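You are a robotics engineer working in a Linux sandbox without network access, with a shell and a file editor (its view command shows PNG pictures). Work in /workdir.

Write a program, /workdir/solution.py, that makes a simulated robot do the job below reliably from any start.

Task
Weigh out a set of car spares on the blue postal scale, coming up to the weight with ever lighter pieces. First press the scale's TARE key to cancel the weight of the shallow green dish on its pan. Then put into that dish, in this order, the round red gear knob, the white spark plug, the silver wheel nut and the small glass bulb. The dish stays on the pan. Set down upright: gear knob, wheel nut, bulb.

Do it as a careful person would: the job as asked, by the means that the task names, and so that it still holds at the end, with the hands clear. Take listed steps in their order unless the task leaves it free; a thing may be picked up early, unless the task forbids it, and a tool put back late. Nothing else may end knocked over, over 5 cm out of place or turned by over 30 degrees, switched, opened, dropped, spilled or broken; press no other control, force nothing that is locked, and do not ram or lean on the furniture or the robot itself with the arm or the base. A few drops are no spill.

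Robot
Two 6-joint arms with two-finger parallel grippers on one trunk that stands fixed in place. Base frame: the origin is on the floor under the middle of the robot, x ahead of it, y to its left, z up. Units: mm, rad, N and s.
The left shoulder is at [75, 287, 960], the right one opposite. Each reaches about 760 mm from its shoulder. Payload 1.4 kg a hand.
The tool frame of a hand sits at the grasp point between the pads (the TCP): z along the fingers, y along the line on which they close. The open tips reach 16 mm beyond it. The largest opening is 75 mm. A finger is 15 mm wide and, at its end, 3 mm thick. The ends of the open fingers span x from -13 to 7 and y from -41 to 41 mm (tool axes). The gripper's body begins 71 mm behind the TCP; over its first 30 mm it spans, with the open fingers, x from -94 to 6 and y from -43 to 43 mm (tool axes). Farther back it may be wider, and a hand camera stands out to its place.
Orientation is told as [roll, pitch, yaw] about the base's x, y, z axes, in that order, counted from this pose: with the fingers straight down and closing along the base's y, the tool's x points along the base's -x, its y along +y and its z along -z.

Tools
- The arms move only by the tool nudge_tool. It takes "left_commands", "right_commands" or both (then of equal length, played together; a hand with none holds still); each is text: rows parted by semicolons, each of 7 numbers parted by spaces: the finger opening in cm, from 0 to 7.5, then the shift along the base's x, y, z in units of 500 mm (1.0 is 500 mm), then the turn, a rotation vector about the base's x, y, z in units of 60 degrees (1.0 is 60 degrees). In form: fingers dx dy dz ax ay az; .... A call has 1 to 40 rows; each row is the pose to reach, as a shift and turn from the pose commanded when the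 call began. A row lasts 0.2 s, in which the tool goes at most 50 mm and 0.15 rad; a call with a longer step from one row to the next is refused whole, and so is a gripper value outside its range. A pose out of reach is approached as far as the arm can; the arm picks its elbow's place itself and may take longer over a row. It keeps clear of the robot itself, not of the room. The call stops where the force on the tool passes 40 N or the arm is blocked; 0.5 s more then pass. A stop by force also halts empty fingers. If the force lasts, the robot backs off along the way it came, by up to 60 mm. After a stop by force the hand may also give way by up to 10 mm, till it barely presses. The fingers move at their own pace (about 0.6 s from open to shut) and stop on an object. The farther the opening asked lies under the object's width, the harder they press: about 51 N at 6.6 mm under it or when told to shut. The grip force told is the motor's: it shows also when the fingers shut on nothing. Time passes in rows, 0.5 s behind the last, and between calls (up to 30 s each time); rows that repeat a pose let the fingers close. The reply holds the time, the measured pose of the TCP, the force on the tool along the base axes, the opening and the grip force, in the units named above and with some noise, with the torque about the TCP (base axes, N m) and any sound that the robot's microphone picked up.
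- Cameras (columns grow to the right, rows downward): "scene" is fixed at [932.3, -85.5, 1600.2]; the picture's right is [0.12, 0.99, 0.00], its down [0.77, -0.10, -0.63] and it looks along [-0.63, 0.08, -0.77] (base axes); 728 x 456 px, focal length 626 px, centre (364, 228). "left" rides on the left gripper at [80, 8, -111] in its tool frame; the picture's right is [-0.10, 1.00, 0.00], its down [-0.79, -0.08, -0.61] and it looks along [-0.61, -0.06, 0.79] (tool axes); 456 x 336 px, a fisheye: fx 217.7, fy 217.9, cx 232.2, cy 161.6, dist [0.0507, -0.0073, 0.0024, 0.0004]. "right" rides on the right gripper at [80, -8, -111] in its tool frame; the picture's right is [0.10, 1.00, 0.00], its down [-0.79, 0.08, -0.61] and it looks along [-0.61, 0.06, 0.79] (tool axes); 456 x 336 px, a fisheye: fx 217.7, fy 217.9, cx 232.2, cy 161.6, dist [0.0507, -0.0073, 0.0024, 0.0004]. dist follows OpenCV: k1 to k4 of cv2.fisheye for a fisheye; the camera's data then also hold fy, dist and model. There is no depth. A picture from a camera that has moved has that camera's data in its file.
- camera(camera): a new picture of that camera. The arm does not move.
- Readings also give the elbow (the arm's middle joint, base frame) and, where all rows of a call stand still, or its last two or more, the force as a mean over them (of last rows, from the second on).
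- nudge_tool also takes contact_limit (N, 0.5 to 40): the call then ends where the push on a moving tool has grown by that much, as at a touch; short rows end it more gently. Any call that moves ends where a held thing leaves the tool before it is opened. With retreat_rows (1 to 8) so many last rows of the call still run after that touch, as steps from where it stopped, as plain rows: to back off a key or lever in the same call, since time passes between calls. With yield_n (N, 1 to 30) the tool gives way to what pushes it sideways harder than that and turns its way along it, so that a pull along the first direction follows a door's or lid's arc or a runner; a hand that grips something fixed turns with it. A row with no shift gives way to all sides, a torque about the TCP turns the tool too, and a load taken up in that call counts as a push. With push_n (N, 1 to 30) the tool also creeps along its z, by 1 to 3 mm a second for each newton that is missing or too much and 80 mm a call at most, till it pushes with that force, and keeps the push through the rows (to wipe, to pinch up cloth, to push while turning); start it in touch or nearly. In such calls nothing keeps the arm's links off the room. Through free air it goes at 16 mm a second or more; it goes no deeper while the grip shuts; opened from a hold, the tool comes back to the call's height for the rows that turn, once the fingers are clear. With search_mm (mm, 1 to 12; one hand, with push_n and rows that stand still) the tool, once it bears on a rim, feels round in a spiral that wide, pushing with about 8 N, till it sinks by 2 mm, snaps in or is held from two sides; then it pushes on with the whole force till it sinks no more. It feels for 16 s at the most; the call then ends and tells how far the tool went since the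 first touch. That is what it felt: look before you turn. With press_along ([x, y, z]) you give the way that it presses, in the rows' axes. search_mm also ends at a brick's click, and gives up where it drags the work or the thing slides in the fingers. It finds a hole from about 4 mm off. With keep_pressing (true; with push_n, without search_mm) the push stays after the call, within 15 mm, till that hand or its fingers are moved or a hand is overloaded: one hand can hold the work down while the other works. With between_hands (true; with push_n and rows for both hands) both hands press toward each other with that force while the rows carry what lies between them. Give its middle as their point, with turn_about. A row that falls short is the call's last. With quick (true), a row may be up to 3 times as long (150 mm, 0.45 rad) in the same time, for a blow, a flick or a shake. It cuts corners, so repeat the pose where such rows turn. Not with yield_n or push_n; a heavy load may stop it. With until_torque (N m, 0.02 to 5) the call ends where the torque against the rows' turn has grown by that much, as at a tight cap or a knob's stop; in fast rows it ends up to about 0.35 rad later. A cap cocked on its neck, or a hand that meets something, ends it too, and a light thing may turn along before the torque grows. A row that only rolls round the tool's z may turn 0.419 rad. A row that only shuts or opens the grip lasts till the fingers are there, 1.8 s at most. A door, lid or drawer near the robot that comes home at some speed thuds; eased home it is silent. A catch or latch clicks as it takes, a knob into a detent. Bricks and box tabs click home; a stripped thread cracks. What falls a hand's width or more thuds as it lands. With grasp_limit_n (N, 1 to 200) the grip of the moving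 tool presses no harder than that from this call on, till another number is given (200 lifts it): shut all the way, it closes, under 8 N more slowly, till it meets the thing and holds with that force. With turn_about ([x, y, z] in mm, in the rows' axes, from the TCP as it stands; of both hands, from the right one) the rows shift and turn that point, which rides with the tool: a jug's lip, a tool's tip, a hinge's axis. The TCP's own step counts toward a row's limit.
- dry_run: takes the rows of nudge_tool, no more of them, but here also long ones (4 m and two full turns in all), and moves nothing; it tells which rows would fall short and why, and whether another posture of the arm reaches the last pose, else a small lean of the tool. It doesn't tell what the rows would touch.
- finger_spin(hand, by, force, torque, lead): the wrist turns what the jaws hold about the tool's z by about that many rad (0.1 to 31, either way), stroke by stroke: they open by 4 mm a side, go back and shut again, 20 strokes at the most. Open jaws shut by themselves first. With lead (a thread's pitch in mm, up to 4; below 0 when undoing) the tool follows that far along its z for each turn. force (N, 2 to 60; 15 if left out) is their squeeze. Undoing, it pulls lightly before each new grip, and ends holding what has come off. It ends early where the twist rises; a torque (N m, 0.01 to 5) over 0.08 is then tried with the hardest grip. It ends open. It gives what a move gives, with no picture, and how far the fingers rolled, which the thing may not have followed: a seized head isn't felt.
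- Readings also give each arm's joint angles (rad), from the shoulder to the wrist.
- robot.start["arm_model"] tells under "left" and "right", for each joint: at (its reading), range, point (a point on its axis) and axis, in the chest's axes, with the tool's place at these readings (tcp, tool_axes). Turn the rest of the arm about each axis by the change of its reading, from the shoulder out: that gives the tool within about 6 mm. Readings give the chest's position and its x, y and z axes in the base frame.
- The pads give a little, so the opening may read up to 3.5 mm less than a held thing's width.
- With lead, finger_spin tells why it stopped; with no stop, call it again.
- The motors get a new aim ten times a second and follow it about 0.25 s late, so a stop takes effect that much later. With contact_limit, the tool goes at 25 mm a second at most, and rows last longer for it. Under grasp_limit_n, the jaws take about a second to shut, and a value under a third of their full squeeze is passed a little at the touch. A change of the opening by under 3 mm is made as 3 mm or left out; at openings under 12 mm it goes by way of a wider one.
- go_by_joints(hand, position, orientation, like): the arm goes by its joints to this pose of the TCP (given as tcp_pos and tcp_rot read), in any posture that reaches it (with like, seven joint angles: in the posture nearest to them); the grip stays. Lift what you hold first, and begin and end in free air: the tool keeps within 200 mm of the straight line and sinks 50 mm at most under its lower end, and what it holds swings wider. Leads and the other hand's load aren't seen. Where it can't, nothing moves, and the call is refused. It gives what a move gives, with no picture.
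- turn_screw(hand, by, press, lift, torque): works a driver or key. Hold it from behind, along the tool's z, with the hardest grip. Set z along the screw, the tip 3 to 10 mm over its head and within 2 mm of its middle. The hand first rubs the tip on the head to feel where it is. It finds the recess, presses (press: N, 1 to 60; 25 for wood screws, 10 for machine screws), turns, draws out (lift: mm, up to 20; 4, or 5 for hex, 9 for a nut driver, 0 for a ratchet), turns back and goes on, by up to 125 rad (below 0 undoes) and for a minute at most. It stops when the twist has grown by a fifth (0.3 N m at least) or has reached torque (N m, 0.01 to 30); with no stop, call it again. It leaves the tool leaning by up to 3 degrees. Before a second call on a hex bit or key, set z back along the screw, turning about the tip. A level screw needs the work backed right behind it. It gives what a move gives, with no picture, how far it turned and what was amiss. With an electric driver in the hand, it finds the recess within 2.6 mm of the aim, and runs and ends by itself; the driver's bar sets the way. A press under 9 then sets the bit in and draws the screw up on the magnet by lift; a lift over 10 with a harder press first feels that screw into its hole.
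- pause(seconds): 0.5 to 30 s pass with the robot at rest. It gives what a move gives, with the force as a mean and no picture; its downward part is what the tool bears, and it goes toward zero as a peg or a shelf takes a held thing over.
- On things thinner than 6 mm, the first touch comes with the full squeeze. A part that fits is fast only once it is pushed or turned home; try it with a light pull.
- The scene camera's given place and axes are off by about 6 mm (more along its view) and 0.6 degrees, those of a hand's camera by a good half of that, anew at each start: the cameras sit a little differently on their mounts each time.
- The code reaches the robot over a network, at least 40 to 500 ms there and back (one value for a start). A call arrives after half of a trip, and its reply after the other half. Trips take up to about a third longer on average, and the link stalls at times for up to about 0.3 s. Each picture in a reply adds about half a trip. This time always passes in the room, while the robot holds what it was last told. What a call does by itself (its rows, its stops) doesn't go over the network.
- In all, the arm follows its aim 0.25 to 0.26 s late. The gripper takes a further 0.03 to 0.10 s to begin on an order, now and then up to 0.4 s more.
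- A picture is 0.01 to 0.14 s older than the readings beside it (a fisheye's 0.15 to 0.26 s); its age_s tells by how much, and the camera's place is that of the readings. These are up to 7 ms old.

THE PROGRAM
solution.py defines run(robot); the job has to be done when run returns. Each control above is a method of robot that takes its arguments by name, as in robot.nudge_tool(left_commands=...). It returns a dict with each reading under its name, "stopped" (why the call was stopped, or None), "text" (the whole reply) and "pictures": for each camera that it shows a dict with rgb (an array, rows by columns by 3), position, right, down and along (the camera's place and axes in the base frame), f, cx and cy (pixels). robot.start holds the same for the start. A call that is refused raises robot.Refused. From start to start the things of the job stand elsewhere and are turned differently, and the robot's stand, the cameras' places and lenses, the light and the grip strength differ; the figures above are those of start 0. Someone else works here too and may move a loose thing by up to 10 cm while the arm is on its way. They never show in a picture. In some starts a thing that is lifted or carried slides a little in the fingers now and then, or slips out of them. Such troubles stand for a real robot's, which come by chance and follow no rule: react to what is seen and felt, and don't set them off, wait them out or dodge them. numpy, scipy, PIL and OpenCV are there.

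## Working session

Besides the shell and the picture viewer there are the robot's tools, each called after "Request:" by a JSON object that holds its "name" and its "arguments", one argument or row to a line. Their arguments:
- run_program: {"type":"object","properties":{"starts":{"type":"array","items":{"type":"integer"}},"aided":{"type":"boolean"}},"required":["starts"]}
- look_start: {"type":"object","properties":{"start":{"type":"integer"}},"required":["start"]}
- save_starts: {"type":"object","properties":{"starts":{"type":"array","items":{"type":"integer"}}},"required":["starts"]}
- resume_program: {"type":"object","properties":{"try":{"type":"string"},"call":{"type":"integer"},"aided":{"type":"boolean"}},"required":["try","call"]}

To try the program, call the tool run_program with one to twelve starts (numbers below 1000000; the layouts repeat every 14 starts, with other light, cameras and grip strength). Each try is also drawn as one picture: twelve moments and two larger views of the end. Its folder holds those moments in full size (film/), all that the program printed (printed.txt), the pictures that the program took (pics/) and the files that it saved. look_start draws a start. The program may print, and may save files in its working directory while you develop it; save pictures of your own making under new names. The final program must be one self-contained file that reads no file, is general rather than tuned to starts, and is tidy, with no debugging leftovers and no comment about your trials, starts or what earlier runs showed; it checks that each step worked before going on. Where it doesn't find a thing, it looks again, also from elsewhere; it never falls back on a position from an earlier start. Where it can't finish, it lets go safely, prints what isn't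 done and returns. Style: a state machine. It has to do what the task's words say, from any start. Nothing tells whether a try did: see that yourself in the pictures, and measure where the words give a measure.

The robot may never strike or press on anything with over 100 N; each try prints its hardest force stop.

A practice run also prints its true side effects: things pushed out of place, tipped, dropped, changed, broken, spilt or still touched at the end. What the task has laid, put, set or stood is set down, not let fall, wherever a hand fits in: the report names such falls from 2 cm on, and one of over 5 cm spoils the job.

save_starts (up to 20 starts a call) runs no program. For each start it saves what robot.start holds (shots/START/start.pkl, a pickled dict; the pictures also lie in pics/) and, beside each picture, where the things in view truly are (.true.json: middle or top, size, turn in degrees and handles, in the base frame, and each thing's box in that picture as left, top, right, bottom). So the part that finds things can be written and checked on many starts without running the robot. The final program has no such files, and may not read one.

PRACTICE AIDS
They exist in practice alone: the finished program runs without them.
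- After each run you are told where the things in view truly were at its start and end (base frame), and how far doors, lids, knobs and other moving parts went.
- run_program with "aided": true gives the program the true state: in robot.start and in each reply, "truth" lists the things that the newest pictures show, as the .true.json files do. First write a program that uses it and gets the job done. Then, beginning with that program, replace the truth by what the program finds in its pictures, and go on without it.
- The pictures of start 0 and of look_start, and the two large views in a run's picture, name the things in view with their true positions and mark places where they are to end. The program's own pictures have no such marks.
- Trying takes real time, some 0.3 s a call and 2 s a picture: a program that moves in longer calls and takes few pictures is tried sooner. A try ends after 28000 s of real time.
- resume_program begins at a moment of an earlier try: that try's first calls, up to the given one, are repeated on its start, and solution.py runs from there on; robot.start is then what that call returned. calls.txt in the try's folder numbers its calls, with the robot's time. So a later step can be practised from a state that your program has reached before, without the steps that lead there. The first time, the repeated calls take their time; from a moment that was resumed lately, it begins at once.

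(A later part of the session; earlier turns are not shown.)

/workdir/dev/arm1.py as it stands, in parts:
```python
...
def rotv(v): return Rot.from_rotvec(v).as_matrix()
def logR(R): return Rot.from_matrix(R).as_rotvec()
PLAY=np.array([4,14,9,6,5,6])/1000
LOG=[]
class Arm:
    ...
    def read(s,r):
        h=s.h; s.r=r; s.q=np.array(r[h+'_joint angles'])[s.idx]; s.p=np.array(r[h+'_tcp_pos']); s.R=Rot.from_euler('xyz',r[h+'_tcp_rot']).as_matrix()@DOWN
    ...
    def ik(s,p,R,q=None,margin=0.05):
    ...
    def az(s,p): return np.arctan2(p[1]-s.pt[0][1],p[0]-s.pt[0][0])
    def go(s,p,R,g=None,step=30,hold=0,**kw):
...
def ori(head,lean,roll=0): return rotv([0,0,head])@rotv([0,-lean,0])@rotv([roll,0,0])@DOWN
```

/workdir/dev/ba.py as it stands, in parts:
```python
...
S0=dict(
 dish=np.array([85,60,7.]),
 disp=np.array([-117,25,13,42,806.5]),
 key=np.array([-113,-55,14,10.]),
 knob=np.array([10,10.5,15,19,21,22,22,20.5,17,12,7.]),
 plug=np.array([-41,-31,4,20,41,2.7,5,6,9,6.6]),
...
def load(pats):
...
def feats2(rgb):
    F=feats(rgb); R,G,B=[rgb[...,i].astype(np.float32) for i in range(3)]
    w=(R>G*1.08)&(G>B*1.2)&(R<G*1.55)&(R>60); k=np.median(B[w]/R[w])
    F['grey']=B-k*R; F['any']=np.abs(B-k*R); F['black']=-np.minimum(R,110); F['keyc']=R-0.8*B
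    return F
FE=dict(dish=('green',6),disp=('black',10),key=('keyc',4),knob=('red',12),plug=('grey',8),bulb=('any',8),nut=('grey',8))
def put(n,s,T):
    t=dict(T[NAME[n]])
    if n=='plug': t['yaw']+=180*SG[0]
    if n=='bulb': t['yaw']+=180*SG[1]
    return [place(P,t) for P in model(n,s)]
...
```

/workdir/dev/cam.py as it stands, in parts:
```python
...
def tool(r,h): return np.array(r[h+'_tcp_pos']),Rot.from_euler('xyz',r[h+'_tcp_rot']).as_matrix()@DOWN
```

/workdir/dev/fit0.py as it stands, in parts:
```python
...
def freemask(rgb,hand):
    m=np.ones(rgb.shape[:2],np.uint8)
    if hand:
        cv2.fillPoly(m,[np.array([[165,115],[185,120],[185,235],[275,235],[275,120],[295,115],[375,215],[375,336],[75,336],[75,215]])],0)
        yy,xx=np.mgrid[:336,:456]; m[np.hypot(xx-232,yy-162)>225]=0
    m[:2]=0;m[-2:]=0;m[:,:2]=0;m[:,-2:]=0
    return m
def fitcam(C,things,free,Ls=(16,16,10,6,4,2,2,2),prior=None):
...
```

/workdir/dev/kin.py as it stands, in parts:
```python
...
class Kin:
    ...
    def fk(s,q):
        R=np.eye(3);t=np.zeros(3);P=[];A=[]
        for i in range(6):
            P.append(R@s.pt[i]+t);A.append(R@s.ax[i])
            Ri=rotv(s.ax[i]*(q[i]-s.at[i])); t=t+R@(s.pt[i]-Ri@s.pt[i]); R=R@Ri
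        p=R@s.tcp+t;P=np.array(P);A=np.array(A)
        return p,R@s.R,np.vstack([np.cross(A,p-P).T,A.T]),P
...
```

View /tmp/a.png

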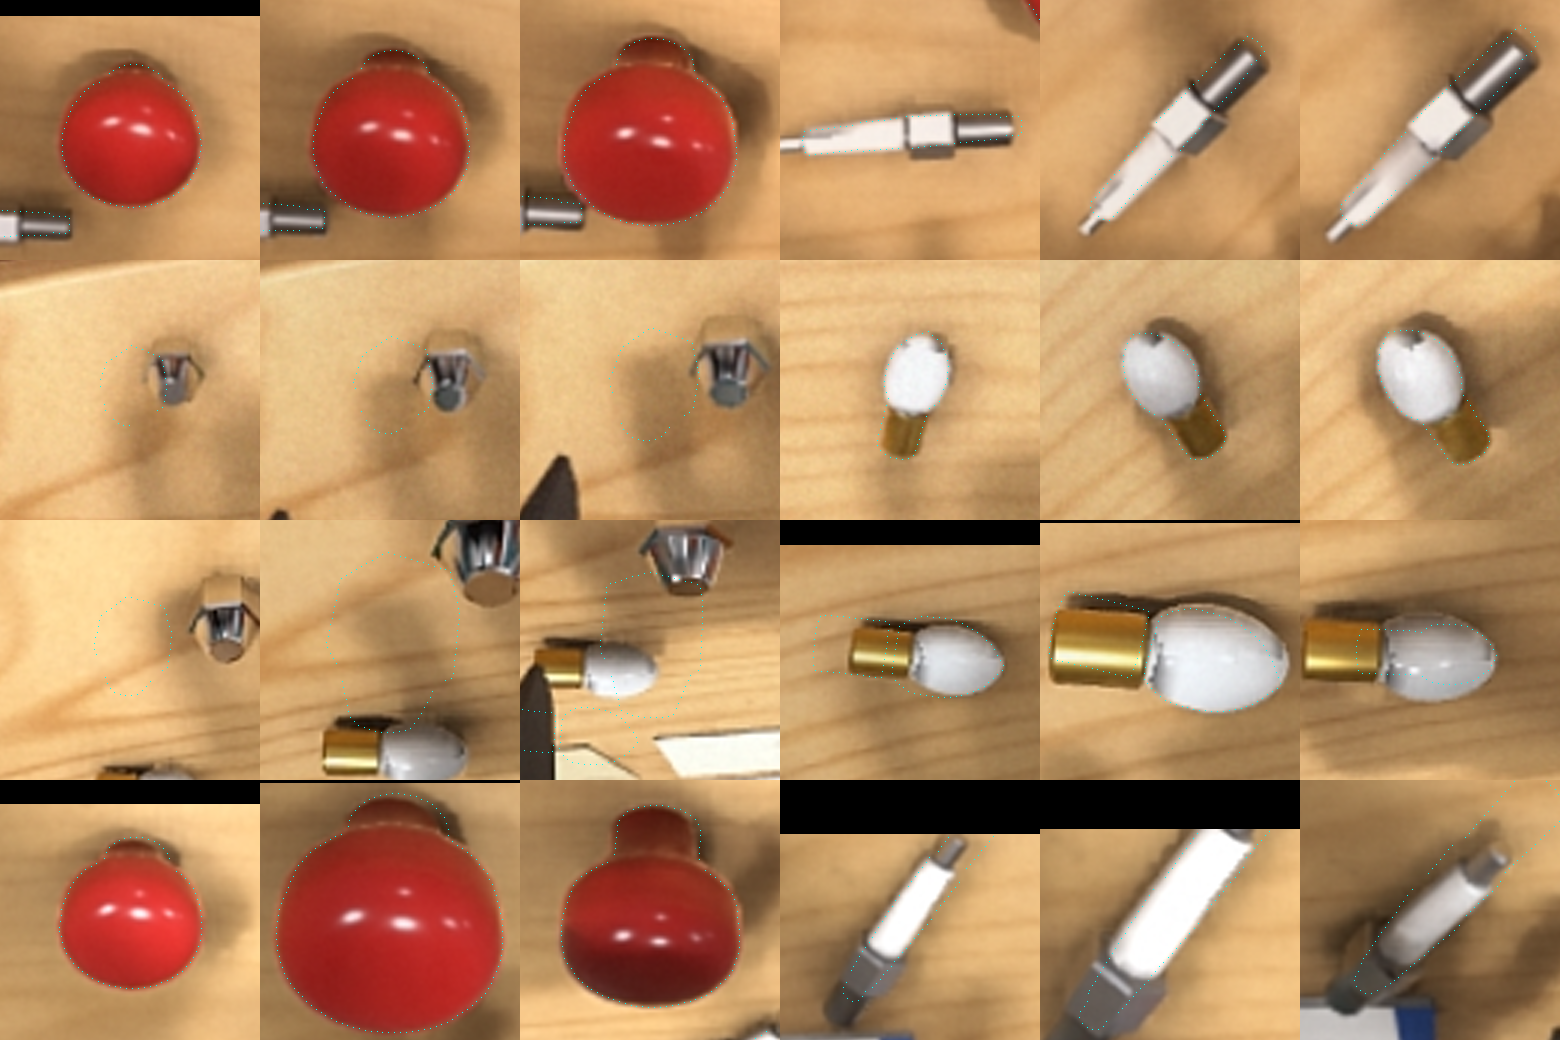

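```bash
cd /workdir; python3 dev/ba2.py 1 0; cat > dev/reg.py <<'EOF'
import sys;sys.path.insert(0,'dev')
from fit0 import *
from kin import Kin
import pickle
np.set_printoptions(suppress=True,linewidth=200,precision=1)
Vs=[v for v in pickle.load(open('dev/poses.pkl','rb')) if v['run'].startswith('004') and v['q'] and v['q'][1]>110 and v['q'][0]<0.33]
def design(v,K,use):
    q=np.array(v['r'][v['h']+'_joint angles'])[K.idx]; p,R,J,P=K.fk(q); J=J*np.array([1,1,1,200,200,200])[:,None]
    cols=[];sg=[]
    if 'off' in use: cols+=list(J.T); sg+=[0.05]*6
    if 'tool' in use: cols+=[np.r_[R[:,i],0,0,0] for i in range(3)]+[np.r_[0,0,0,R[:,i]*200] for i in range(3)]; sg+=[4]*3+[0.05]*3
    if 'mount' in use: 
        c=R@[80,0,-111]; cols+=[np.r_[R[:,i],0,0,0] for i in range(3)]+[np.r_[np.cross(R[:,i],-c),R[:,i]*200] for i in range(3)]; sg+=[2.5]*3+[0.006]*3
    if 'base' in use: cols+=[np.r_[np.eye(3)[i],0,0,0] for i in range(3)]; sg+=[6]*3
    if 'sag' in use:
        com=p-R@[44,0,110]
        for j in (1,2,3,4):
            tau=np.dot(np.cross(com-P[j],[0,0,-1]),J[3:,j]/200)/300; cols.append(J[:,j]*tau); sg.append(0.02)
    return np.array(cols).T,np.array(sg)
for use in (['tool','base'],['off','mount'],['off','mount','sag'],['off','tool','sag'],['off','tool','sag','base']):
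    chi=[];res=[]
    for key in sorted({(v['run'],v['h']) for v in Vs}):
        U=[v for v in Vs if (v['run'],v['h'])==key]; K=Kin(U[0]['st'],key[1])
        D=[design(v,K,use) for v in U]; W=[np.linalg.inv(np.linalg.inv(v['H']/4+np.eye(6)*1e-4)+np.eye(6)*1.0) for v in U]
        H=sum(d.T@w@d for (d,_),w in zip(D,W))+np.diag(D[0][1]**-2.); g=sum(d.T@w@v['x'] for (d,_),w,v in zip(D,W,U)); x=np.linalg.solve(H,g)
        for (d,_),w,v in zip(D,W,U): r=v['x']-d@x; chi.append(r@w@r); res.append(np.linalg.inv(w+np.eye(6)*.05)@w@r)
        if use==['off','mount','sag']: print(key,len(U),'off deg',np.degrees(x[:6]),'mount',x[6:9],np.degrees(x[9:12]),'sag',np.degrees(x[12:]))
    print(use,'chi',np.median(chi).round(1),np.mean(chi).round(1),'rms',np.sqrt(np.mean(np.square(res),0)))
for v in Vs:
    if v['run']=='004_start7': print(v['h'][0],v['tag'][:6],np.array(v['r'][v['h']+'_tcp_pos']).round(),v['x'][:3],np.degrees(v['x'][3:]/200),np.sqrt(np.diag(np.linalg.inv(v['H']/4)))[:3])
EOF
python3 dev/reg.py
```

```text
{'dish': (16106, np.float64(-0.04), np.float64(0.21)), 'disp': (6664, np.float64(-0.0), np.float64(0.17)), 'key': (2550, np.float64(-0.12), np.float64(0.38)), 'knob': (4081, np.float64(-0.01), np.float64(0.19)), 'plug': (2346, np.float64(-0.07), np.float64(0.48)), 'bulb': (2065, np.float64(-0.02), np.float64(0.45)), 'nut': (220, np.float64(0.0), np.float64(0.51))}
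dish [84.8 59.9  4.3]
disp [-115.6   25.4   13.1   43.1  804.1]
key [-116.1  -55.5   13.     9. ]
knob [10.7 10.6 15.9 20.  20.8 21.3 21.  19.8 16.4 10.5  4.1]
plug [-40.2 -30.2   3.8  18.   38.2   2.6   4.3   5.6   8.    4.4]
bulb [-23.2  -6.3   7.1   5.9   8.3   9.7  10.   10.1   9.3   7.6   5.4   2.4]
nut [15.   9.6  5.8]
['tool', 'base'] chi 8.4 26.3 rms [1.5 2.1 2.8 3.  1.9 2.7]
['off', 'mount'] chi 10.7 27.7 rms [1.8 2.2 3.  2.9 1.9 2.7]
('004_start0', 'left') 6 off deg [-0.7 -3.6  1.9 -0.2 -0.2  1.4] mount [ 3.9  0.8 -0.6] [ 0.  -0.3 -0.1] sag [ 1.6 -0.2  0.1 -0.1]
('004_start0', 'right') 9 off deg [ 0.4 -3.2  2.1 -2.1 -0.1 -2.4] mount [-2.  -0.6  0.8] [-0.1  0.2 -0. ] sag [ 1.  -0.   0.6  0. ]
('004_start12', 'left') 7 off deg [-0.3 -4.9  2.8 -2.5 -1.   0.6] mount [ 2.7  4.2 -2.2] [-0.  -0.5 -0.2] sag [ 2.7 -1.   1.7 -0.2]
('004_start12', 'right') 7 off deg [-0.7  0.9 -0.5 -1.2 -3.   0.6] mount [ 4.9 -2.9 -2.7] [-0.2 -0.6  0.1] sag [-0.6  1.1  1.7 -0.3]
('004_start22', 'left') 9 off deg [ 0.3 -2.5  2.9 -1.8 -1.1  4.3] mount [1.7 6.8 0.2] [ 0.3 -0.2 -0.3] sag [ 1.2 -1.7  0.7 -0.1]
('004_start22', 'right') 13 off deg [ 0.  -1.4  1.7 -0.3  1.3 -2.8] mount [ 0.   4.2 -2.6] [-0.1 -0.  -0.2] sag [ 1.  -2.   0.5  0. ]
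('004_start5', 'left') 8 off deg [-0.4 -7.7  3.2 -3.  -0.3 -2.2] mount [ 8.  -2.5 -0.5] [ 0.4 -0.8  0.1] sag [ 2.6  2.1  0.4 -0.1]
('004_start5', 'right') 7 off deg [-0.   3.4 -5.2  5.8  1.  -0.1] mount [ 7.6 -1.2  4.1] [ 0.2 -0.3  0. ] sag [ 0.3 -2.4 -0.7  0. ]
('004_start7', 'left') 5 off deg [ 2.2 -6.2  4.  -4.6  5.1 -2.3] mount [10.6 -1.9  0.5] [-0.1 -0.5  0.1] sag [ 2.  -0.5  0.   0. ]
('004_start7', 'right') 8 off deg [-0.9  2.4 -2.6  3.9  0.5  2.2] mount [-2.1  0.8  2.1] [ 0.1 -0.1 -0. ] sag [-0.6  0.8  1.9 -0.2]
['off', 'mount', 'sag'] chi 10.4 25.3 rms [1.7 2.2 2.6 2.9 1.9 2.7]
['off', 'tool', 'sag'] chi 9.5 24.5 rms [1.6 2.2 2.6 2.9 1.9 2.7]
['off', 'tool', 'sag', 'base'] chi 5.0 19.2 rms [1.3 1.3 2.3 2.8 1.8 2.7]
r over [ 400. -250.  949.] [-5.4 -2.7 -4. ] [-0.7  2.8 -3. ] [1.  0.6 0.8]
r postal [442. -74. 919.] [ -2.8 -11.6  -2.6] [-2.4  2.  -3.4] [0.3 0.4 0.5]
r postal [440. -78. 863.] [ -2.2 -11.2  -5.2] [-1.8  3.8 -2.9] [0.6 0.5 0.3]
r coin d [521. -61. 924.] [-8.4 -9.2 -5.1] [-1.8  3.7 -2.9] [0.3 0.4 0.6]
r coin d [520. -55. 884.] [ -2.8 -11.7  -7.5] [-1.5  3.5 -3.2] [0.2 0.2 0.4]
r coin d [520. -59. 894.] [ -2.1 -11.   -7. ] [-1.3  2.7 -3.1] [0.2 0.2 0.3]
r coin d [499. -94. 931.] [ -4.6 -11.1  -6.1] [-1.3  3.7 -3.3] [0.3 0.4 0.6]
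r spark  [ 473. -317.  871.] [-5.7 -1.3 -3.5] [-0.1  3.5 -3.6] [0.5 0.2 0.7]
l postal [439. -76. 918.] [-0.9 -4.   3.8] [ 0.2 -7.6 -2.4] [0.2 0.6 0.3]
l postal [442. -71. 859.] [-6.9 -9.5  5.8] [ 0.5 -7.4 -3.1] [0.2 0.3 0.3]
l coin d [521.  -8. 922.] [-0.1 -2.5  7.5] [ 2.9 -6.7 -1.9] [0.3 0.2 0.3]
l coin d [501.  26. 935.] [-9.  -7.1 11.6] [ 2.9 -6.9 -2.1] [0.4 0.3 0.5]
l wheel  [541. 140. 915.] [-4.1  1.5 11.9] [ 4.  -5.6 -3. ] [1.  0.7 1.4]
```

```bash
cd /workdir; cat dev/arm1.py > solution.py; cat >> solution.py <<'EOF'
def run(robot):
    st=robot.start; LOG.append(('start',None,None,st))
    T={t['name']:t for t in st['truth'] if 'centre' in t}
    A={h:Arm(robot,h) for h in ('left','right')}
    def cam(c,tag):
        r=robot.camera(camera=c); LOG.append(('cam',c,dict(tag=tag,r=A[c].r if c in A else None,R=A['right'].r),r))
    for h,s in (('right',-1),('left',1)):
        a=A[h]; p=np.array(T['coin dish']['centre'])+[-40,s*20,85]; R=ori(a.az(p),0.5)
        a.go(p+[0,s*40,30],R)
        q=a.ik(p,R,a.q)
        for k,d in enumerate(([1,1,1,1,1,1],[-1,-1,-1,-1,-1,-1],[1,-1,1,-1,1,-1],[-1,1,-1,1,-1,1],[1,1,-1,-1,-1,1],[-1,-1,1,1,1,-1],[1,-1,-1,1,1,1],[-1,1,1,-1,1,1],[1,1,1,1,1,1])):
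            pp,RR,_=a.fk(q+np.array(d)*0.04); a.go(pp,RR)
            if k<2: a.go(p,R); cam(h,'quick'); r=robot.pause(seconds=0.6); a.read(r)
            else: a.go(p,R,hold=3)
            cam(h,str(d))
        a.go([350,s*300,1000],ori(0,0.1))
    pickle.dump(LOG,open('log.pkl','wb'))
EOF
cat > dev/bl.py <<'EOF'
import sys;sys.path.insert(0,'dev')
from ba import *
from kin import Kin
S0['dish']=np.array([84.8,59.9,4.3]);S0['disp']=np.array([-115.6,25.4,13.1,43.1,804.1]);S0['knob']=np.array([10.7,10.6,15.9,20.,20.8,21.3,21.,19.8,16.4,10.5,4.1])
Vs=load([sys.argv[1]])
for key in sorted({(v['run'],v['h']) for v in Vs}):
  X=[];D=[]
  for v in Vs:
    if (v['run'],v['h'])!=key: continue
    C=Cam(v['pic']);F=feats2(C.rgb);fr=freemask(C.rgb,1);p0,R0=C.p.copy(),C.R.copy()
    th=[(put(n,S0[n],v['T']),F[FE[n][0]],FE[n][1]) for n in ('dish','disp','knob')]
    fitcam(C,th[:1],fr,Ls=(25,25,20,16,10,6,4,2)); o=fitcam(C,th,fr,Ls=(4,3,2,2,2))
    p,R=tool(v['r'],v['h']); dR=C.R@R0.T; e=np.r_[C.p+dR@(p-p0)-p,logR(dR)]
    K=Kin(v['st'],v['h']); J=K.fk(np.array(v['r'][v['h']+'_joint angles'])[K.idx])[2]
    print(v['h'][0],'%-26s'%v['tag'],'%.2f %d'%o[:2],e[:3],np.degrees(e[3:]))
    if v['tag']!='quick': X.append(e);D.append(eval(v['tag']))
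  X=np.array(X);D=np.array(D);W=np.array([1,1,1,200,200,200])
  A=np.vstack([np.c_[np.eye(6),J*W[:,None]*d] for d in D]); s=np.linalg.lstsq(A,(X*W).ravel(),rcond=None)[0]
  print('  play mrad',s[6:]*1000,'res',((X*W).ravel()-A@s).reshape(-1,6).std(0),'raw',(X*W).std(0))
EOF
```

```text
(no output)
```

Request:
{"name": "run_program", "arguments": {
  "starts": [7,1],
  "aided": true
}}

```text
start 7: the program ran to its end; ended at 81 s after 66 calls; force stops 0; side effects: none; picture: runs/006_start7/film.png
truly, at the start (base frame, mm): postal scale tare key middle [441.0, -77.0, 809.0], slid to -0.0 (shut 0.0, open 3.0); gear knob middle [412.0, -175.0, 804.0], turned -161.0 degrees; coin dish top [560.0, -33.0, 819.0], turned -6.0 degrees; spark plug middle [474.0, -318.0, 789.0], turned 101.0 degrees; wheel nut middle [540.0, 139.0, 793.0], turned -98.0 degrees; tail lamp bulb middle [511.0, 195.0, 790.0], turned 174.0 degrees; postal scale middle [533.0, -31.0, 798.0], turned -96.0 degrees; coin dish middle [560.0, -33.0, 822.0], turned -6.0 degrees; rubber stamp middle [693.0, -157.0, 819.0], turned -96.0 degrees
truly, at the end (base frame, mm): postal scale tare key middle [441.0, -77.0, 809.0], slid to -0.0 (shut 0.0, open 3.0); gear knob middle [412.0, -175.0, 804.0], turned -161.0 degrees; coin dish top [560.0, -33.0, 819.0], turned -6.0 degrees; spark plug middle [474.0, -318.0, 789.0], turned 101.0 degrees; wheel nut middle [540.0, 139.0, 793.0], turned -98.0 degrees; tail lamp bulb middle [511.0, 195.0, 790.0], turned 174.0 degrees; postal scale middle [533.0, -31.0, 798.0], turned -96.0 degrees; coin dish middle [560.0, -33.0, 822.0], turned -6.0 degrees; rubber stamp middle [693.0, -157.0, 819.0], turned -96.0 degrees
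truly, parts that move: postal scale tare key slides from 0 (shut) to 3 (open) mm: -0 at the start, -0 to -0 on the way, -0 at the end

start 1: the program ran to its end; ended at 70 s after 66 calls; force stops 0; side effects: none; picture: runs/006_start1/film.png
truly, at the start (base frame, mm): postal scale tare key middle [428.0, -89.0, 809.0], slid to -0.0 (shut 0.0, open 3.0); gear knob middle [514.0, -207.0, 804.0], turned -4.0 degrees; coin dish top [539.0, -27.0, 819.0], turned 3.0 degrees; spark plug middle [435.0, -241.0, 789.0], turned 22.0 degrees; wheel nut middle [410.0, 206.0, 793.0], turned 153.0 degrees; tail lamp bulb middle [489.0, 155.0, 790.0], turned 111.0 degrees; postal scale middle [511.0, -29.0, 798.0], turned -87.0 degrees; coin dish middle [539.0, -27.0, 822.0], turned 3.0 degrees; rubber stamp middle [690.0, -128.0, 819.0], turned -87.0 degrees; envelope middle [704.0, 63.0, 782.0], turned -85.0 degrees
truly, at the end (base frame, mm): postal scale tare key middle [428.0, -89.0, 809.0], slid to -0.0 (shut 0.0, open 3.0); gear knob middle [514.0, -207.0, 804.0], turned -4.0 degrees; coin dish top [539.0, -27.0, 819.0], turned 3.0 degrees; spark plug middle [435.0, -241.0, 789.0], turned 22.0 degrees; wheel nut middle [410.0, 206.0, 793.0], turned 153.0 degrees; tail lamp bulb middle [489.0, 155.0, 790.0], turned 111.0 degrees; postal scale middle [511.0, -29.0, 798.0], turned -87.0 degrees; coin dish middle [539.0, -27.0, 822.0], turned 3.0 degrees; envelope middle [688.0, 322.0, 782.0], turned -91.0 degrees; rubber stamp middle [690.0, -128.0, 819.0], turned -87.0 degrees
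truly, parts that move: postal scale tare key slides from 0 (shut) to 3 (open) mm: -0 at the start, -0 to -0 on the way, -0 at the end
```

```bash
cd /workdir; python3 dev/bl.py 'runs/006*/log.pkl'
```

```text
l quick                      0.23 187 [-8.9  4.7  0.4] [-2.9  0.9  4.1]
l [1, 1, 1, 1, 1, 1]         0.23 184 [-7.9  3.9  3.9] [-3.2  0.5  4. ]
l quick                      0.24 176 [-6.4  5.9  5.2] [-3.3  0.5  4.2]
l [-1, -1, -1, -1, -1, -1]   0.26 175 [-6.7  5.9  4.7] [-3.4  0.4  4.3]
l [1, -1, 1, -1, 1, -1]      0.25 175 [-8.2  4.   5.1] [-3.1  0.4  4.1]
l [-1, 1, -1, 1, -1, 1]      0.26 177 [-6.5  6.1  2.3] [-3.2  0.6  4.4]
l [1, 1, -1, -1, -1, 1]      0.25 179 [-8.2  3.4  4.2] [-3.1  0.4  4.2]
l [-1, -1, 1, 1, 1, -1]      0.24 177 [-6.4  6.6  4.7] [-3.2  0.4  4.4]
l [1, -1, -1, 1, 1, 1]       0.25 182 [-7.8  4.2  4.5] [-3.2  0.4  4.3]
l [-1, 1, 1, -1, 1, 1]       0.25 180 [-6.4  6.1  3.8] [-3.2  0.4  4.4]
l [1, 1, 1, 1, 1, 1]         0.23 185 [-7.9  4.1  4.1] [-3.   0.5  4.1]
  play mrad [ 2.6  1.1 -0.4  0.5  0.9  0.5] res [0.2 0.2 0.5 0.3 0.1 0.2] raw [0.8 1.2 0.8 0.3 0.2 0.5]
r quick                      0.24 181 [-10.8  -3.1   2.9] [-0.1  0.  -1. ]
r [1, 1, 1, 1, 1, 1]         0.23 188 [-11.1  -2.7   3.4] [-0.2  0.  -1. ]
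r quick                      0.24 181 [-9.5 -5.6  3.6] [ 0.2 -0.1 -1.2]
r [-1, -1, -1, -1, -1, -1]   0.25 179 [-9.6 -5.7  3.6] [ 0.2 -0.1 -1.2]
r [1, -1, 1, -1, 1, -1]      0.23 180 [-11.   -2.1   4. ] [-0.4 -0.1 -1. ]
r [-1, 1, -1, 1, -1, 1]      0.24 180 [-9.3 -5.8  3.1] [ 0.2  0.1 -1.2]
r [1, 1, -1, -1, -1, 1]      0.24 183 [-11.   -2.8   3. ] [-0.1 -0.  -1. ]
r [-1, -1, 1, 1, 1, -1]      0.24 179 [-9.7 -5.4  4.1] [-0.  -0.1 -1.2]
r [1, -1, -1, 1, 1, 1]       0.25 181 [-10.8  -3.5   3.7] [ 0.1 -0.1 -1. ]
r [-1, 1, 1, -1, 1, 1]       0.26 176 [-9.5 -5.3  3.1] [ 0.  -0.  -1.2]
r [1, 1, 1, 1, 1, 1]         0.25 179 [-11.1  -3.    3.1] [-0.1 -0.  -1. ]
  play mrad [ 3.   0.7 -0.1  0.1  0.7  0.6] res [0.2 0.4 0.1 0.6 0.1 0.2] raw [0.8 1.4 0.4 0.6 0.2 0.4]
l quick                      0.30 147 [-11.1  -8.2   8.6] [ 1.2 -7.8 -2. ]
l [1, 1, 1, 1, 1, 1]         0.30 149 [-11.1  -8.1   8.6] [ 1.1 -7.8 -2. ]
l quick                      0.31 153 [-9.2 -6.1  8.9] [ 1.  -7.8 -1.9]
l [-1, -1, -1, -1, -1, -1]   0.30 154 [-9.3 -6.2  9. ] [ 1.  -7.8 -1.9]
l [1, -1, 1, -1, 1, -1]      0.31 140 [-11.6  -8.2   9.2] [ 1.3 -7.8 -2.1]
l [-1, 1, -1, 1, -1, 1]      0.32 149 [-9.3 -6.2  8.4] [ 1.1 -7.8 -1.9]
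l [1, 1, -1, -1, -1, 1]      0.32 144 [-10.9  -8.7   8.5] [ 1.2 -7.7 -2.1]
l [-1, -1, 1, 1, 1, -1]      0.29 154 [-9.5 -5.9  9. ] [ 1.2 -7.8 -1.8]
l [1, -1, -1, 1, 1, 1]       0.30 145 [-11.1  -8.1   9.8] [ 1.2 -7.8 -2. ]
l [-1, 1, 1, -1, 1, 1]       0.31 153 [-9.2 -6.5  8.3] [ 1.2 -7.7 -2. ]
l [1, 1, 1, 1, 1, 1]         0.31 154 [-10.5  -8.    8.2] [ 1.2 -7.7 -2.2]
  play mrad [ 2.4  0.7  0.3 -0.1  0.7  0.1] res [0.4 0.2 0.2 0.2 0.1 0.3] raw [0.9 1.  0.5 0.3 0.2 0.4]
r quick                      0.22 183 [ -4.3 -10.6  -8.8] [-1.1  3.7 -3.4]
r [1, 1, 1, 1, 1, 1]         0.23 180 [ -4.  -10.7  -8.9] [-1.1  3.7 -3.3]
r quick                      0.21 180 [ -3.3 -12.6  -7.7] [-1.1  3.5 -3.5]
r [-1, -1, -1, -1, -1, -1]   0.23 173 [ -3.4 -12.6  -7.4] [-1.2  3.5 -3.5]
r [1, -1, 1, -1, 1, -1]      0.21 191 [ -3.7 -10.9  -7.8] [-0.9  3.6 -3.3]
r [-1, 1, -1, 1, -1, 1]      0.21 183 [ -3.3 -12.5  -8.8] [-1.1  3.7 -3.6]
r [1, 1, -1, -1, -1, 1]      0.22 183 [ -4.3 -10.3  -9. ] [-1.   3.7 -3.3]
r [-1, -1, 1, 1, 1, -1]      0.21 186 [ -2.9 -13.   -7.8] [-1.1  3.6 -3.5]
r [1, -1, -1, 1, 1, 1]       0.20 189 [ -4.2 -10.4  -7.7] [-1.1  3.6 -3.3]
r [-1, 1, 1, -1, 1, 1]       0.22 183 [ -3.5 -12.6  -8.5] [-1.2  3.7 -3.6]
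r [1, 1, 1, 1, 1, 1]         0.21 185 [ -4.5 -10.9  -8.8] [-1.1  3.7 -3.3]
  play mrad [2.2 1.1 0.1 0.1 0.5 0.5] res [0.2 0.2 0.2 0.3 0.1 0.1] raw [0.5 1.  0.6 0.3 0.3 0.5]
```

```bash
cd /workdir; cat dev/arm1.py > solution.py; cat >> solution.py <<'EOF'
def run(robot):
    st=robot.start; LOG.append(('start',None,None,st))
    T={t['name']:t for t in st['truth'] if 'centre' in t}
    A={h:Arm(robot,h) for h in ('left','right')}
    rng=np.random.default_rng(1)
    def cam(c,tag):
        r=robot.camera(camera=c); LOG.append(('cam',c,dict(tag=tag,r=A[c].r,dir=A[c].slack/PLAY),r))
        T.update({t['name']:t for t in r['truth'] if 'centre' in t})
    A['left'].go([350,330,1000],ori(0,0.1))
    for h,s in (('right',-1),('left',1)):
        a=A[h]; n=0; D=np.array(T['coin dish']['centre']); x=np.array([-60,40,100,0.4,0]); lo=np.array([-150,-20,65,0,-1.1]); hi=np.array([40,220,140,0.65,1.1])
        a.go(D+[-70,s*100,140],ori(0,0.4))
        while n<60:
            y=np.clip(x+rng.normal(size=5)*(hi-lo)*(0.3 if n%2 else 0.12),lo,hi)
            p=D+y[:3]*[1,s,1]; R=ori(a.az(p)+y[4],y[3]); q=a.ik(p,R,a.q,0.08)
            if q is None or q[2]<0.42: continue
            c=p+R@[80,0,-111]; v=R.T@(D-c); v/=np.linalg.norm(v)
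            if v@[-0.45,0,0.89]<0.75: continue
            if min(a.fk(a.q+(q-a.q)*t)[0][2] for t in (.25,.5,.75))<878: continue
            x=y; a.go(p,R,hold=1); cam(h,'coin dish'); n+=1
        a.go(a.p+[-30,0,50],a.R); a.go([350,s*330,1000],ori(0,0.1))
    pickle.dump(LOG,open('log.pkl','wb'))
EOF
cat > dev/pnp.py <<'EOF'
import sys;sys.path.insert(0,'dev')
from ba import *
from kin import Kin
S0['dish']=np.array([84.8,59.9,4.3]);S0['disp']=np.array([-115.6,25.4,13.1,43.1,804.1]);S0['knob']=np.array([10.7,10.6,15.9,20.,20.8,21.3,21.,19.8,16.4,10.5,4.1])
Vs=load([sys.argv[1]]); out=[]
for key in sorted({(v['run'],v['h']) for v in Vs}):
  E=[];last=None
  for v in Vs:
    if (v['run'],v['h'])!=key: continue
    C=Cam(v['pic']);F=feats2(C.rgb);fr=freemask(C.rgb,1);p0,R0=C.p.copy(),C.R.copy(); p,R=tool(v['r'],v['h'])
    if E: e=np.median(E,0); dR=rotv(R@e[3:]); C.p=p+e[:3]+dR@(p0-p); C.R=dR@R0
    th=[(put(n,S0[n],v['T']),F[FE[n][0]],FE[n][1]) for n in ('dish','disp','knob')]
    try:
        fitcam(C,th[:1],fr,Ls=(25,20,16,10,6,4,2)); o=fitcam(C,th,fr,Ls=(8,6,4,3,2,2,2))
    except Exception: continue
    if o is None or o[0]>.33 or o[1]<70: continue
    dR=C.R@R0.T; e=np.r_[C.p+dR@(p-p0)-p,R.T@logR(dR)]; E.append(e)
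    out.append(dict(key=key,r=v['r'],st=v['st'],p=p,R=R,cp=C.p,cR=C.R,p0=p0,R0=R0,cov=o[2],e=e,last=last)); last=v['r']
  print(key,len(E),np.mean(E,0)*[1,1,1,57,57,57],np.std(E,0)*[1,1,1,57,57,57])
pickle.dump(out,open('dev/pnp.pkl','wb'))
EOF
```

```text
(no output)
```

Request:
{"name": "run_program", "arguments": {
  "starts": [7,19],
  "aided": true
}}

```text
start 7: the program ran to its end; ended at 277 s after 247 calls; force stops 0; side effects: none; picture: runs/007_start7/film.png
truly, at the start (base frame, mm): postal scale tare key middle [441.0, -77.0, 809.0], slid to -0.0 (shut 0.0, open 3.0); gear knob middle [412.0, -175.0, 804.0], turned -161.0 degrees; coin dish top [560.0, -33.0, 819.0], turned -6.0 degrees; spark plug middle [474.0, -318.0, 789.0], turned 101.0 degrees; wheel nut middle [540.0, 139.0, 793.0], turned -98.0 degrees; tail lamp bulb middle [511.0, 195.0, 790.0], turned 174.0 degrees; postal scale middle [533.0, -31.0, 798.0], turned -96.0 degrees; coin dish middle [560.0, -33.0, 822.0], turned -6.0 degrees; rubber stamp middle [693.0, -157.0, 819.0], turned -96.0 degrees
truly, at the end (base frame, mm): postal scale tare key middle [441.0, -77.0, 809.0], slid to -0.0 (shut 0.0, open 3.0); gear knob middle [412.0, -175.0, 804.0], turned -161.0 degrees; coin dish top [560.0, -33.0, 819.0], turned -6.0 degrees; spark plug middle [474.0, -318.0, 789.0], turned 101.0 degrees; wheel nut middle [540.0, 139.0, 793.0], turned -98.0 degrees; tail lamp bulb middle [511.0, 195.0, 790.0], turned 174.0 degrees; postal scale middle [533.0, -31.0, 798.0], turned -96.0 degrees; coin dish middle [560.0, -33.0, 822.0], turned -6.0 degrees; rubber stamp middle [693.0, -157.0, 819.0], turned -96.0 degrees
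truly, parts that move: postal scale tare key slides from 0 (shut) to 3 (open) mm: -0 at the start, -0 to -0 on the way, -0 at the end; postage meter print key slides from 0 (shut) to 3 (open) mm: -0 at the start, -0 to -0 on the way, -0 at the end

start 19: the program ran to its end; ended at 299 s after 247 calls; force stops 0; side effects: none; picture: runs/007_start19/film.png
truly, at the start (base frame, mm): postal scale tare key middle [492.0, -54.0, 809.0], slid to -0.0 (shut 0.0, open 3.0); gear knob middle [640.0, -182.0, 804.0], turned -45.0 degrees; coin dish top [601.0, 11.0, 819.0], turned 5.0 degrees; spark plug middle [534.0, -292.0, 789.0], turned -154.0 degrees; wheel nut middle [521.0, 242.0, 793.0], turned -18.0 degrees; tail lamp bulb middle [548.0, 168.0, 790.0], turned -127.0 degrees; postal scale middle [573.0, 9.0, 798.0], turned -85.0 degrees; coin dish middle [601.0, 11.0, 822.0], turned 5.0 degrees
truly, at the end (base frame, mm): postal scale tare key middle [492.0, -54.0, 809.0], slid to -0.0 (shut 0.0, open 3.0); gear knob middle [640.0, -182.0, 804.0], turned -45.0 degrees; coin dish top [601.0, 11.0, 819.0], turned 5.0 degrees; spark plug middle [534.0, -292.0, 789.0], turned -154.0 degrees; wheel nut middle [521.0, 242.0, 793.0], turned -18.0 degrees; tail lamp bulb middle [548.0, 168.0, 790.0], turned -127.0 degrees; postal scale middle [573.0, 9.0, 798.0], turned -85.0 degrees; coin dish middle [601.0, 11.0, 822.0], turned 5.0 degrees; envelope middle [738.0, 366.0, 782.0], turned -89.0 degrees
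truly, parts that move: postal scale tare key slides from 0 (shut) to 3 (open) mm: -0 at the start, -0 to -0 on the way, -0 at the end
```

```bash
cd /workdir; python3 dev/pnp.py 'runs/007*/log.pkl'; cat > dev/reg2.py <<'EOF'
import sys;sys.path.insert(0,'dev')
from fit0 import *
from kin import Kin
import pickle
from scipy.optimize import least_squares
np.set_printoptions(suppress=True,linewidth=200,precision=1)
Vs=pickle.load(open('dev/pnp.pkl','rb'))
SG=dict(off=[0.06]*6,tool=[6]*3+[0.05]*3,base=[8]*3+[.02]*3,sag=[0.03]*4,gain=[0.03]*6,play=[0.003]*2,link=[5]*2)
for k in range(1,7): SG['h%d'%k]=[0.01]*12
def pred(v,K,x):
    q=v['q']; dq=np.zeros(6)
    if 'off' in x: dq+=x['off']
    if 'gain' in x: dq+=x['gain']*(q-v['qm'])
    if 'sag' in x: dq[1:5]+=x['sag']*v['tau']
    if 'play' in x: dq[:2]+=x['play']*v['dir'][:2]
    for k in range(1,7):
        if 'h%d'%k in x: dq+=x['h%d'%k][:6]*np.sin(k*q)+x['h%d'%k][6:]*np.cos(k*q)
    p,R,J,P=K.fk(q+dq); dR=R@v['fR'].T; p=v['p']+p-v['fp']
    if 'link' in x: p=p+x['link'][0]*(P[2]-P[1])/264+x['link'][1]*(P[3]-P[2])/252
    if 'tool' in x: p=p+R@x['tool'][:3]; dR=rotv(R@x['tool'][3:])@dR
    if 'base' in x: B=rotv(x['base'][3:]); p=B@(p-P[0])+P[0]+x['base'][:3]; dR=B@dR
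    return np.r_[v['cp']-(p+dR@(v['p0']-v['p'])),logR(v['cR']@(dR@v['R0']).T)*200]
for key in sorted({v['key'] for v in Vs}):
    U=[v for v in Vs if v['key']==key]; h=key[1]; K=Kin(U[0]['st'],h)
    for v in U:
        v['q']=np.array(v['r'][h+'_joint angles'])[K.idx]; p,R,J,P=K.fk(v['q']); v['fp'],v['fR']=p,R
        v['tau']=np.array([np.dot(np.cross(p-R@[44,0,110]-P[j],[0,0,-1]),J[3:,j])/300 for j in (1,2,3,4)])
        v['dir']=np.zeros(6) if v['last'] is None else np.clip((v['q']-np.array(v['last'][h+'_joint angles'])[K.idx])/0.005,-1,1)
        v['W']=np.linalg.cholesky(np.linalg.inv(v['cov']*0.5+np.eye(6)*0.25)).T
    qm=np.mean([v['q'] for v in U],0)
    for v in U: v['qm']=qm
    for use in map(str.split,sys.argv[1:]):
        sg=np.concatenate([SG[u] for u in use]); cut=np.cumsum([len(SG[u]) for u in use])[:-1]
        f=lambda z:np.concatenate([v['W']@pred(v,K,dict(zip(use,np.split(z*sg,cut)))) for v in U]+[z])
        s=least_squares(f,0*sg,loss='soft_l1',f_scale=2,max_nfev=8); x=dict(zip(use,np.split(s.x*sg,cut)))
        r=np.array([pred(v,K,x) for v in U]); print(key[0][-3:],h[0],use,'cost %.0f'%s.cost,'mad',1.48*np.median(np.abs(r),0), 'off',np.degrees(x['off']) if 'off' in x else '')
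EOF
python3 dev/reg2.py 'tool base play' 'off tool play' 'off tool base play sag' 'off tool base play sag gain link' 'off tool base play sag gain link h2 h3'
```

```text
('007_start19', 'left') 19 [ 0.   2.4  1.5  0.5 -2.1  2. ] [1.8 7.6 2.3 1.  0.9 0.5]
('007_start19', 'right') 38 [-5.9 -6.7 -4.2  0.8  1.3  0. ] [5.6 5.  2.5 1.2 1.1 0.7]
('007_start7', 'left') 20 [-4.8 -4.   9.8 -4.8 -1.6  5. ] [3.3 4.8 2.7 1.2 2.4 0.8]
('007_start7', 'right') 45 [ -2.2 -10.9  -5.3   0.6   2.9   2.8] [4.  3.4 3.1 2.6 1.4 1.1]
t19 l ['tool', 'base', 'play'] cost 314 mad [1.4 2.4 3.6 2.3 0.8 1.2] off 
t19 l ['off', 'tool', 'play'] cost 310 mad [1.  2.3 4.1 2.1 0.9 1.4] off [ 0.2 -1.1  1.2 -1.  -0.5 -1.2]
t19 l ['off', 'tool', 'base', 'play', 'sag'] cost 274 mad [1.5 2.7 2.8 1.9 1.4 1.7] off [-0.5  2.6  0.  -2.1 -1.3 -1.4]
t19 l ['off', 'tool', 'base', 'play', 'sag', 'gain', 'link'] cost 253 mad [1.6 3.4 2.5 2.2 1.  1.2] off [-0.3  2.1 -1.2 -0.6 -1.2 -1.4]
t19 l ['off', 'tool', 'base', 'play', 'sag', 'gain', 'link', 'h2', 'h3'] cost 232 mad [1.1 3.1 2.4 1.9 0.9 1.1] off [-1.8  0.6 -0.  -1.6 -1.8 -1.4]
t19 r ['tool', 'base', 'play'] cost 505 mad [1.6 1.3 3.  1.6 1.6 1.3] off 
t19 r ['off', 'tool', 'play'] cost 465 mad [1.6 1.1 3.3 1.2 1.4 1.2] off [-0.5  1.1 -0.8  1.8  0.8  0.3]
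t19 r ['off', 'tool', 'base', 'play', 'sag'] cost 419 mad [1.3 0.9 3.2 0.9 1.6 1.2] off [-0.   1.6  0.4  2.3 -0.1  0.7]
t19 r ['off', 'tool', 'base', 'play', 'sag', 'gain', 'link'] cost 414 mad [1.5 1.1 2.9 0.8 1.5 1.2] off [ 0.   2.1 -0.2  2.4 -0.1  0.7]
t19 r ['off', 'tool', 'base', 'play', 'sag', 'gain', 'link', 'h2', 'h3'] cost 377 mad [1.5 1.2 2.7 1.  1.5 0.9] off [0.4 1.3 0.6 2.1 0.5 0.9]
rt7 l ['tool', 'base', 'play'] cost 439 mad [4.5 4.6 5.5 6.5 3.7 1.9] off 
rt7 l ['off', 'tool', 'play'] cost 376 mad [3.3 5.  4.1 2.  1.8 0.9] off [ 2.8 -4.   4.4 -3.7  4.2 -1.6]
rt7 l ['off', 'tool', 'base', 'play', 'sag'] cost 195 mad [2.1 2.5 4.2 2.  2.5 0.6] off [ 0.9 -1.8  0.3 -4.4  4.3 -2.3]
rt7 l ['off', 'tool', 'base', 'play', 'sag', 'gain', 'link'] cost 171 mad [2.6 1.8 3.2 1.8 2.  1.3] off [ 0.9 -2.4  0.2 -3.4  3.8 -2.3]
rt7 l ['off', 'tool', 'base', 'play', 'sag', 'gain', 'link', 'h2', 'h3'] cost 178 mad [2.1 1.9 3.4 1.7 1.8 0.9] off [ 1.2 -2.1  0.5 -3.1  3.6 -2. ]
rt7 r ['tool', 'base', 'play'] cost 1001 mad [4.8 2.6 4.5 2.7 2.4 2.4] off 
rt7 r ['off', 'tool', 'play'] cost 852 mad [3.1 4.  3.5 2.6 1.8 2.2] off [-1.   2.9 -3.1  4.2  0.8  1.4]
rt7 r ['off', 'tool', 'base', 'play', 'sag'] cost 697 mad [3.5 2.4 3.  2.4 1.8 2.3] off [-0.3  1.8 -0.4  3.5  0.9  1.7]
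rt7 r ['off', 'tool', 'base', 'play', 'sag', 'gain', 'link'] cost 675 mad [3.  3.3 2.7 2.5 1.8 2.2] off [-0.3  1.7  0.   3.   0.9  1.7]
rt7 r ['off', 'tool', 'base', 'play', 'sag', 'gain', 'link', 'h2', 'h3'] cost 661 mad [3.1 3.1 2.9 2.4 1.8 1.8] off [-0.3  1.6  0.1  2.9  1.   1.7]
```

```bash
cd /workdir; cat > dev/reg3.py <<'EOF'
import sys;sys.path.insert(0,'dev')
sys.argv=sys.argv[:1]
exec(open('dev/reg2.py').read())
use='off tool base play sag'.split()
KS=np.arange(1,61.)
tot=np.zeros((6,len(KS)))
for key in sorted({v['key'] for v in Vs}):
    U=[v for v in Vs if v['key']==key]; h=key[1]; K=Kin(U[0]['st'],h)
    sg=np.concatenate([SG[u] for u in use]); cut=np.cumsum([len(SG[u]) for u in use])[:-1]
    f=lambda z:np.concatenate([v['W']@pred(v,K,dict(zip(use,np.split(z*sg,cut)))) for v in U]+[z])
    s=least_squares(f,0*sg,max_nfev=8); r=s.fun; A=s.jac; P=np.eye(len(r))-A@np.linalg.pinv(A)
    Js=[]
    for v in U:
        p,R,J,_=K.fk(v['q']); Js.append(v['W']@np.vstack([J[:3]+np.cross(J[3:].T,v['p0']-p).T,J[3:]*200]))
    best=[]
    for j in range(6):
        for i,k in enumerate(KS):
            B=np.array([np.r_[np.concatenate([J[:,j]*fn(k*v['q'][j]) for J,v in zip(Js,U)]),0*sg] for fn in (np.sin,np.cos)]).T; B=P@B
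            c=np.linalg.solve(B.T@B+np.eye(2)/0.02**2,B.T@r); g=1-np.sum((r-B@c)**2)/np.sum(r**2); tot[j,i]+=g/4; best.append((round(g,2),j,k,round(np.hypot(*c)*1000,1)))
    print(key,[tuple(map(float,b)) for b in sorted(best)[::-1][:5]])
for j in range(6): print(j,[(int(KS[i]),round(float(tot[j,i]),2)) for i in np.argsort(-tot[j])[:5]])
print({(p['f'],p['cx']) for s in range(20) for p in [pickle.load(open(f'shots/{s}/start.pkl','rb'))['pictures']['left']]})
EOF
python3 dev/reg3.py
```

```text
('007_start19', 'left') [(0.39, 0.0, 7.0, 19.1), (0.39, 0.0, 6.0, 22.5), (0.39, 0.0, 5.0, 28.4), (0.39, 0.0, 4.0, 39.6), (0.39, 0.0, 3.0, 63.3)]
('007_start19', 'right') [(0.09, 1.0, 1.0, 124.8), (0.08, 2.0, 4.0, 8.7), (0.08, 2.0, 3.0, 12.6), (0.08, 1.0, 4.0, 25.1), (0.08, 1.0, 3.0, 35.5)]
('007_start7', 'left') [(0.1, 0.0, 10.0, 5.5), (0.1, 0.0, 9.0, 5.7), (0.1, 0.0, 8.0, 5.8), (0.1, 0.0, 7.0, 6.1), (0.1, 0.0, 6.0, 6.5)]
('007_start7', 'right') [(0.04, 5.0, 6.0, 5.1), (0.03, 5.0, 5.0, 4.8), (0.03, 5.0, 2.0, 5.4), (0.03, 4.0, 44.0, 5.1), (0.03, 4.0, 43.0, 5.4)]
0 [(7, 0.13), (6, 0.13), (5, 0.13), (8, 0.13), (4, 0.13)]
1 [(1, 0.03), (3, 0.03), (2, 0.03), (4, 0.03), (5, 0.02)]
2 [(2, 0.04), (1, 0.04), (3, 0.04), (4, 0.03), (5, 0.03)]
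3 [(6, 0.01), (5, 0.01), (60, 0.01), (7, 0.01), (9, 0.01)]
4 [(10, 0.02), (9, 0.02), (11, 0.02), (8, 0.02), (12, 0.02)]
5 [(6, 0.02), (20, 0.02), (1, 0.02), (59, 0.02), (7, 0.01)]
{(217.7, 232.2)}
```

```bash
cd /workdir; cat > dev/reg4.py <<'EOF'
import sys;sys.path.insert(0,'dev')
sys.argv=sys.argv[:1]
exec(open('dev/reg2.py').read())
for key in sorted({v['key'] for v in Vs}):
    U=[v for v in Vs if v['key']==key]
    m=np.array([np.r_[v['R'].T@(v['p0']-v['p']),np.degrees(logR(v['R'].T@v['R0']))] for v in U]); print(key,m.mean(0),m.std(0))
U=[v for v in Vs if v['key']==('007_start7','right')]
for v in U[:32]:
    az=np.arctan2(v['p'][1]+300,v['p'][0]-60); B=rz(az)
    print(v['p'].round(),np.degrees(v['q']).round(),B.T@v['e'][:3],np.degrees(B.T@v['R']@v['e'][3:]),np.sqrt(np.diag(v['cov'])).max().round(1))
EOF
python3 dev/reg4.py
```

```text
('007_start19', 'left') [  80.1    6.8 -112.4  -28.4  -31.4   91.8] [0.1 0.2 0.1 0.1 0.  0. ]
('007_start19', 'right') [  81.3   -8.2 -109.8  -30.5  -27.7   81.1] [0.2 0.2 0.2 0.  0.  0. ]
('007_start7', 'left') [  80.1    6.8 -112.3  -28.5  -31.3   91.8] [0.2 0.2 0.2 0.  0.1 0. ]
('007_start7', 'right') [  81.3   -8.3 -109.8  -30.6  -27.8   81. ] [0.3 0.3 0.3 0.1 0.1 0.1]
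[509. -97. 925.] [ 24.  48.  49.  66.  86. -13.] [-10.  -12.   -4.1] [ 0.8  4.  -3.5] 1.6
[ 509. -138.  908.] [20. 45. 59. 62. 91.  4.] [-9.6 -6.9 -4.5] [ 0.5  3.6 -3.4] 1.6
[ 524. -140.  906.] [19. 54. 41. 73. 92.  8.] [-13.2  -3.3  -2.9] [ 0.4  4.  -3.1] 1.6
[ 524. -116.  935.] [ 24.  52.  38.  79. 111.  64.] [-6.6 -1.6 -7.1] [-0.3  3.3 -3.3] 1.5
[ 480. -112.  933.] [ 27.  37.  65.  66. 111.  61.] [-4.2 -5.1 -5.7] [-1.3  2.  -3.1] 1.1
[521. -74. 895.] [ 29.  50.  52.  63. 112.  56.] [-5.1 -6.6 -5.6] [-0.8  2.4 -3.2] 0.8
[487. -57. 890.] [ 32.  49.  56.  65. 109.  57.] [-5.7 -7.2 -6.1] [-0.3  3.3 -3.6] 0.7
[494. -59. 887.] [ 31.  38.  77.  39. 102.  23.] [-7.7 -5.5 -9.5] [ 0.3  2.6 -3. ] 0.8
[503. -34. 893.] [32. 43. 66. 45. 94. 10.] [-8.1 -8.7 -8. ] [ 0.1  3.3 -3.6] 1.1
[ 440. -101.  894.] [27. 36. 76. 57. 94. 21.] [-6.8 -6.4 -5.7] [-0.   2.8 -2.2] 1.2
[ 443. -109.  889.] [25. 40. 70. 63. 92. 18.] [-2.5 -9.5 -4.6] [ 1.9  5.7 -2.3] 1.5
[ 417. -126.  907.] [25. 40. 67. 73. 90.  8.] [ -0.6 -10.7  -3.4] [ 1.6  6.  -2.3] 2.2
[ 448. -116.  900.] [25. 44. 61. 71. 90.  5.] [ -3.3 -10.   -4.5] [ 1.4  5.2 -2.5] 1.4
[484. -68. 900.] [ 29.  57.  38.  77.  88. -12.] [-14.4  -4.9  -2.3] [-0.1  4.  -3.2] 2.2
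[431. -67. 898.] [ 33.  50.  52.  76.  89. -16.] [ -7.5 -13.7  -3. ] [ 0.9  3.5 -2.6] 1.9
[410. -92. 892.] [ 28.  27.  91.  52.  70. -64.] [-10.2 -12.8  -3.6] [-0.2  4.5 -3.4] 1.3
[499. -13. 888.] [ 29.  57.  41.  70.  63. -65.] [-12.   -8.1  -6.9] [ 0.3  5.1 -3. ] 0.8
[454. -51. 886.] [ 28.  35.  81.  47.  68. -49.] [ -9.6 -12.   -6. ] [ 0.5  5.1 -3.1] 0.9
[434. -40. 887.] [ 32.  29.  91.  36.  74. -31.] [-11.  -11.4  -8.1] [ 0.4  4.5 -3.6] 1.3
[455. -98. 886.] [ 26.  33.  83.  46.  83. -18.] [ -6.5 -10.7  -8.9] [ 1.3  3.7 -2.6] 1.7
[494. -62. 889.] [ 29.  60.  34.  76.  87. -18.] [-16.   -3.2  -1.8] [-0.1  4.3 -3.1] 3.9
[490. -72. 885.] [27. 54. 47. 72. 98. 43.] [-8.1 -1.3 -4.7] [-0.5  3.3 -3. ] 0.8
[511. -53. 889.] [28. 59. 37. 71. 96. 24.] [-13.2   0.7  -6.2] [-0.4  3.3 -3. ] 1.0
[538. -67. 886.] [25. 37. 81. 25. 84. -8.] [ -7.8  -7.9 -12.1] [ 1.3  4.1 -3.2] 0.8
[512. -42. 892.] [ 29.  39.  75.  36.  83. -11.] [ -8.9 -10.7  -8.3] [ 1.   4.1 -3.7] 0.8
[ 417. -126.  889.] [ 31.  12. 116.  20. 109.  28.] [ -4.6 -10.  -11.6] [ 0.5  2.5 -1.8] 0.9
[417. -87. 905.] [ 35.  18. 103.  33. 109.  33.] [ -7.1 -10.4  -9.6] [ 0.3  2.4 -2. ] 1.4
[408. -83. 893.] [ 35.  28.  89.  54. 111.  64.] [-3.7 -8.2 -4.8] [ 0.9  4.  -2. ] 1.8
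[409. -46. 899.] [ 37.  34.  78.  60. 106.  63.] [-5.5 -6.8 -5.5] [-1.1  3.1 -3.5] 1.3
[431. -75. 889.] [27. 47. 60. 73. 90. 43.] [-3.7 -7.4 -1.5] [ 0.5  4.2 -2.4] 2.5
[435. -33. 897.] [31. 53. 47. 80. 90. 58.] [-6.  -3.1 -4.5] [-2.2  3.4 -3.1] 1.6
[415. -30. 902.] [34. 54. 43. 83. 90. 34.] [-6.8 -3.  -5. ] [-2.5  3.9 -3.1] 3.4
```

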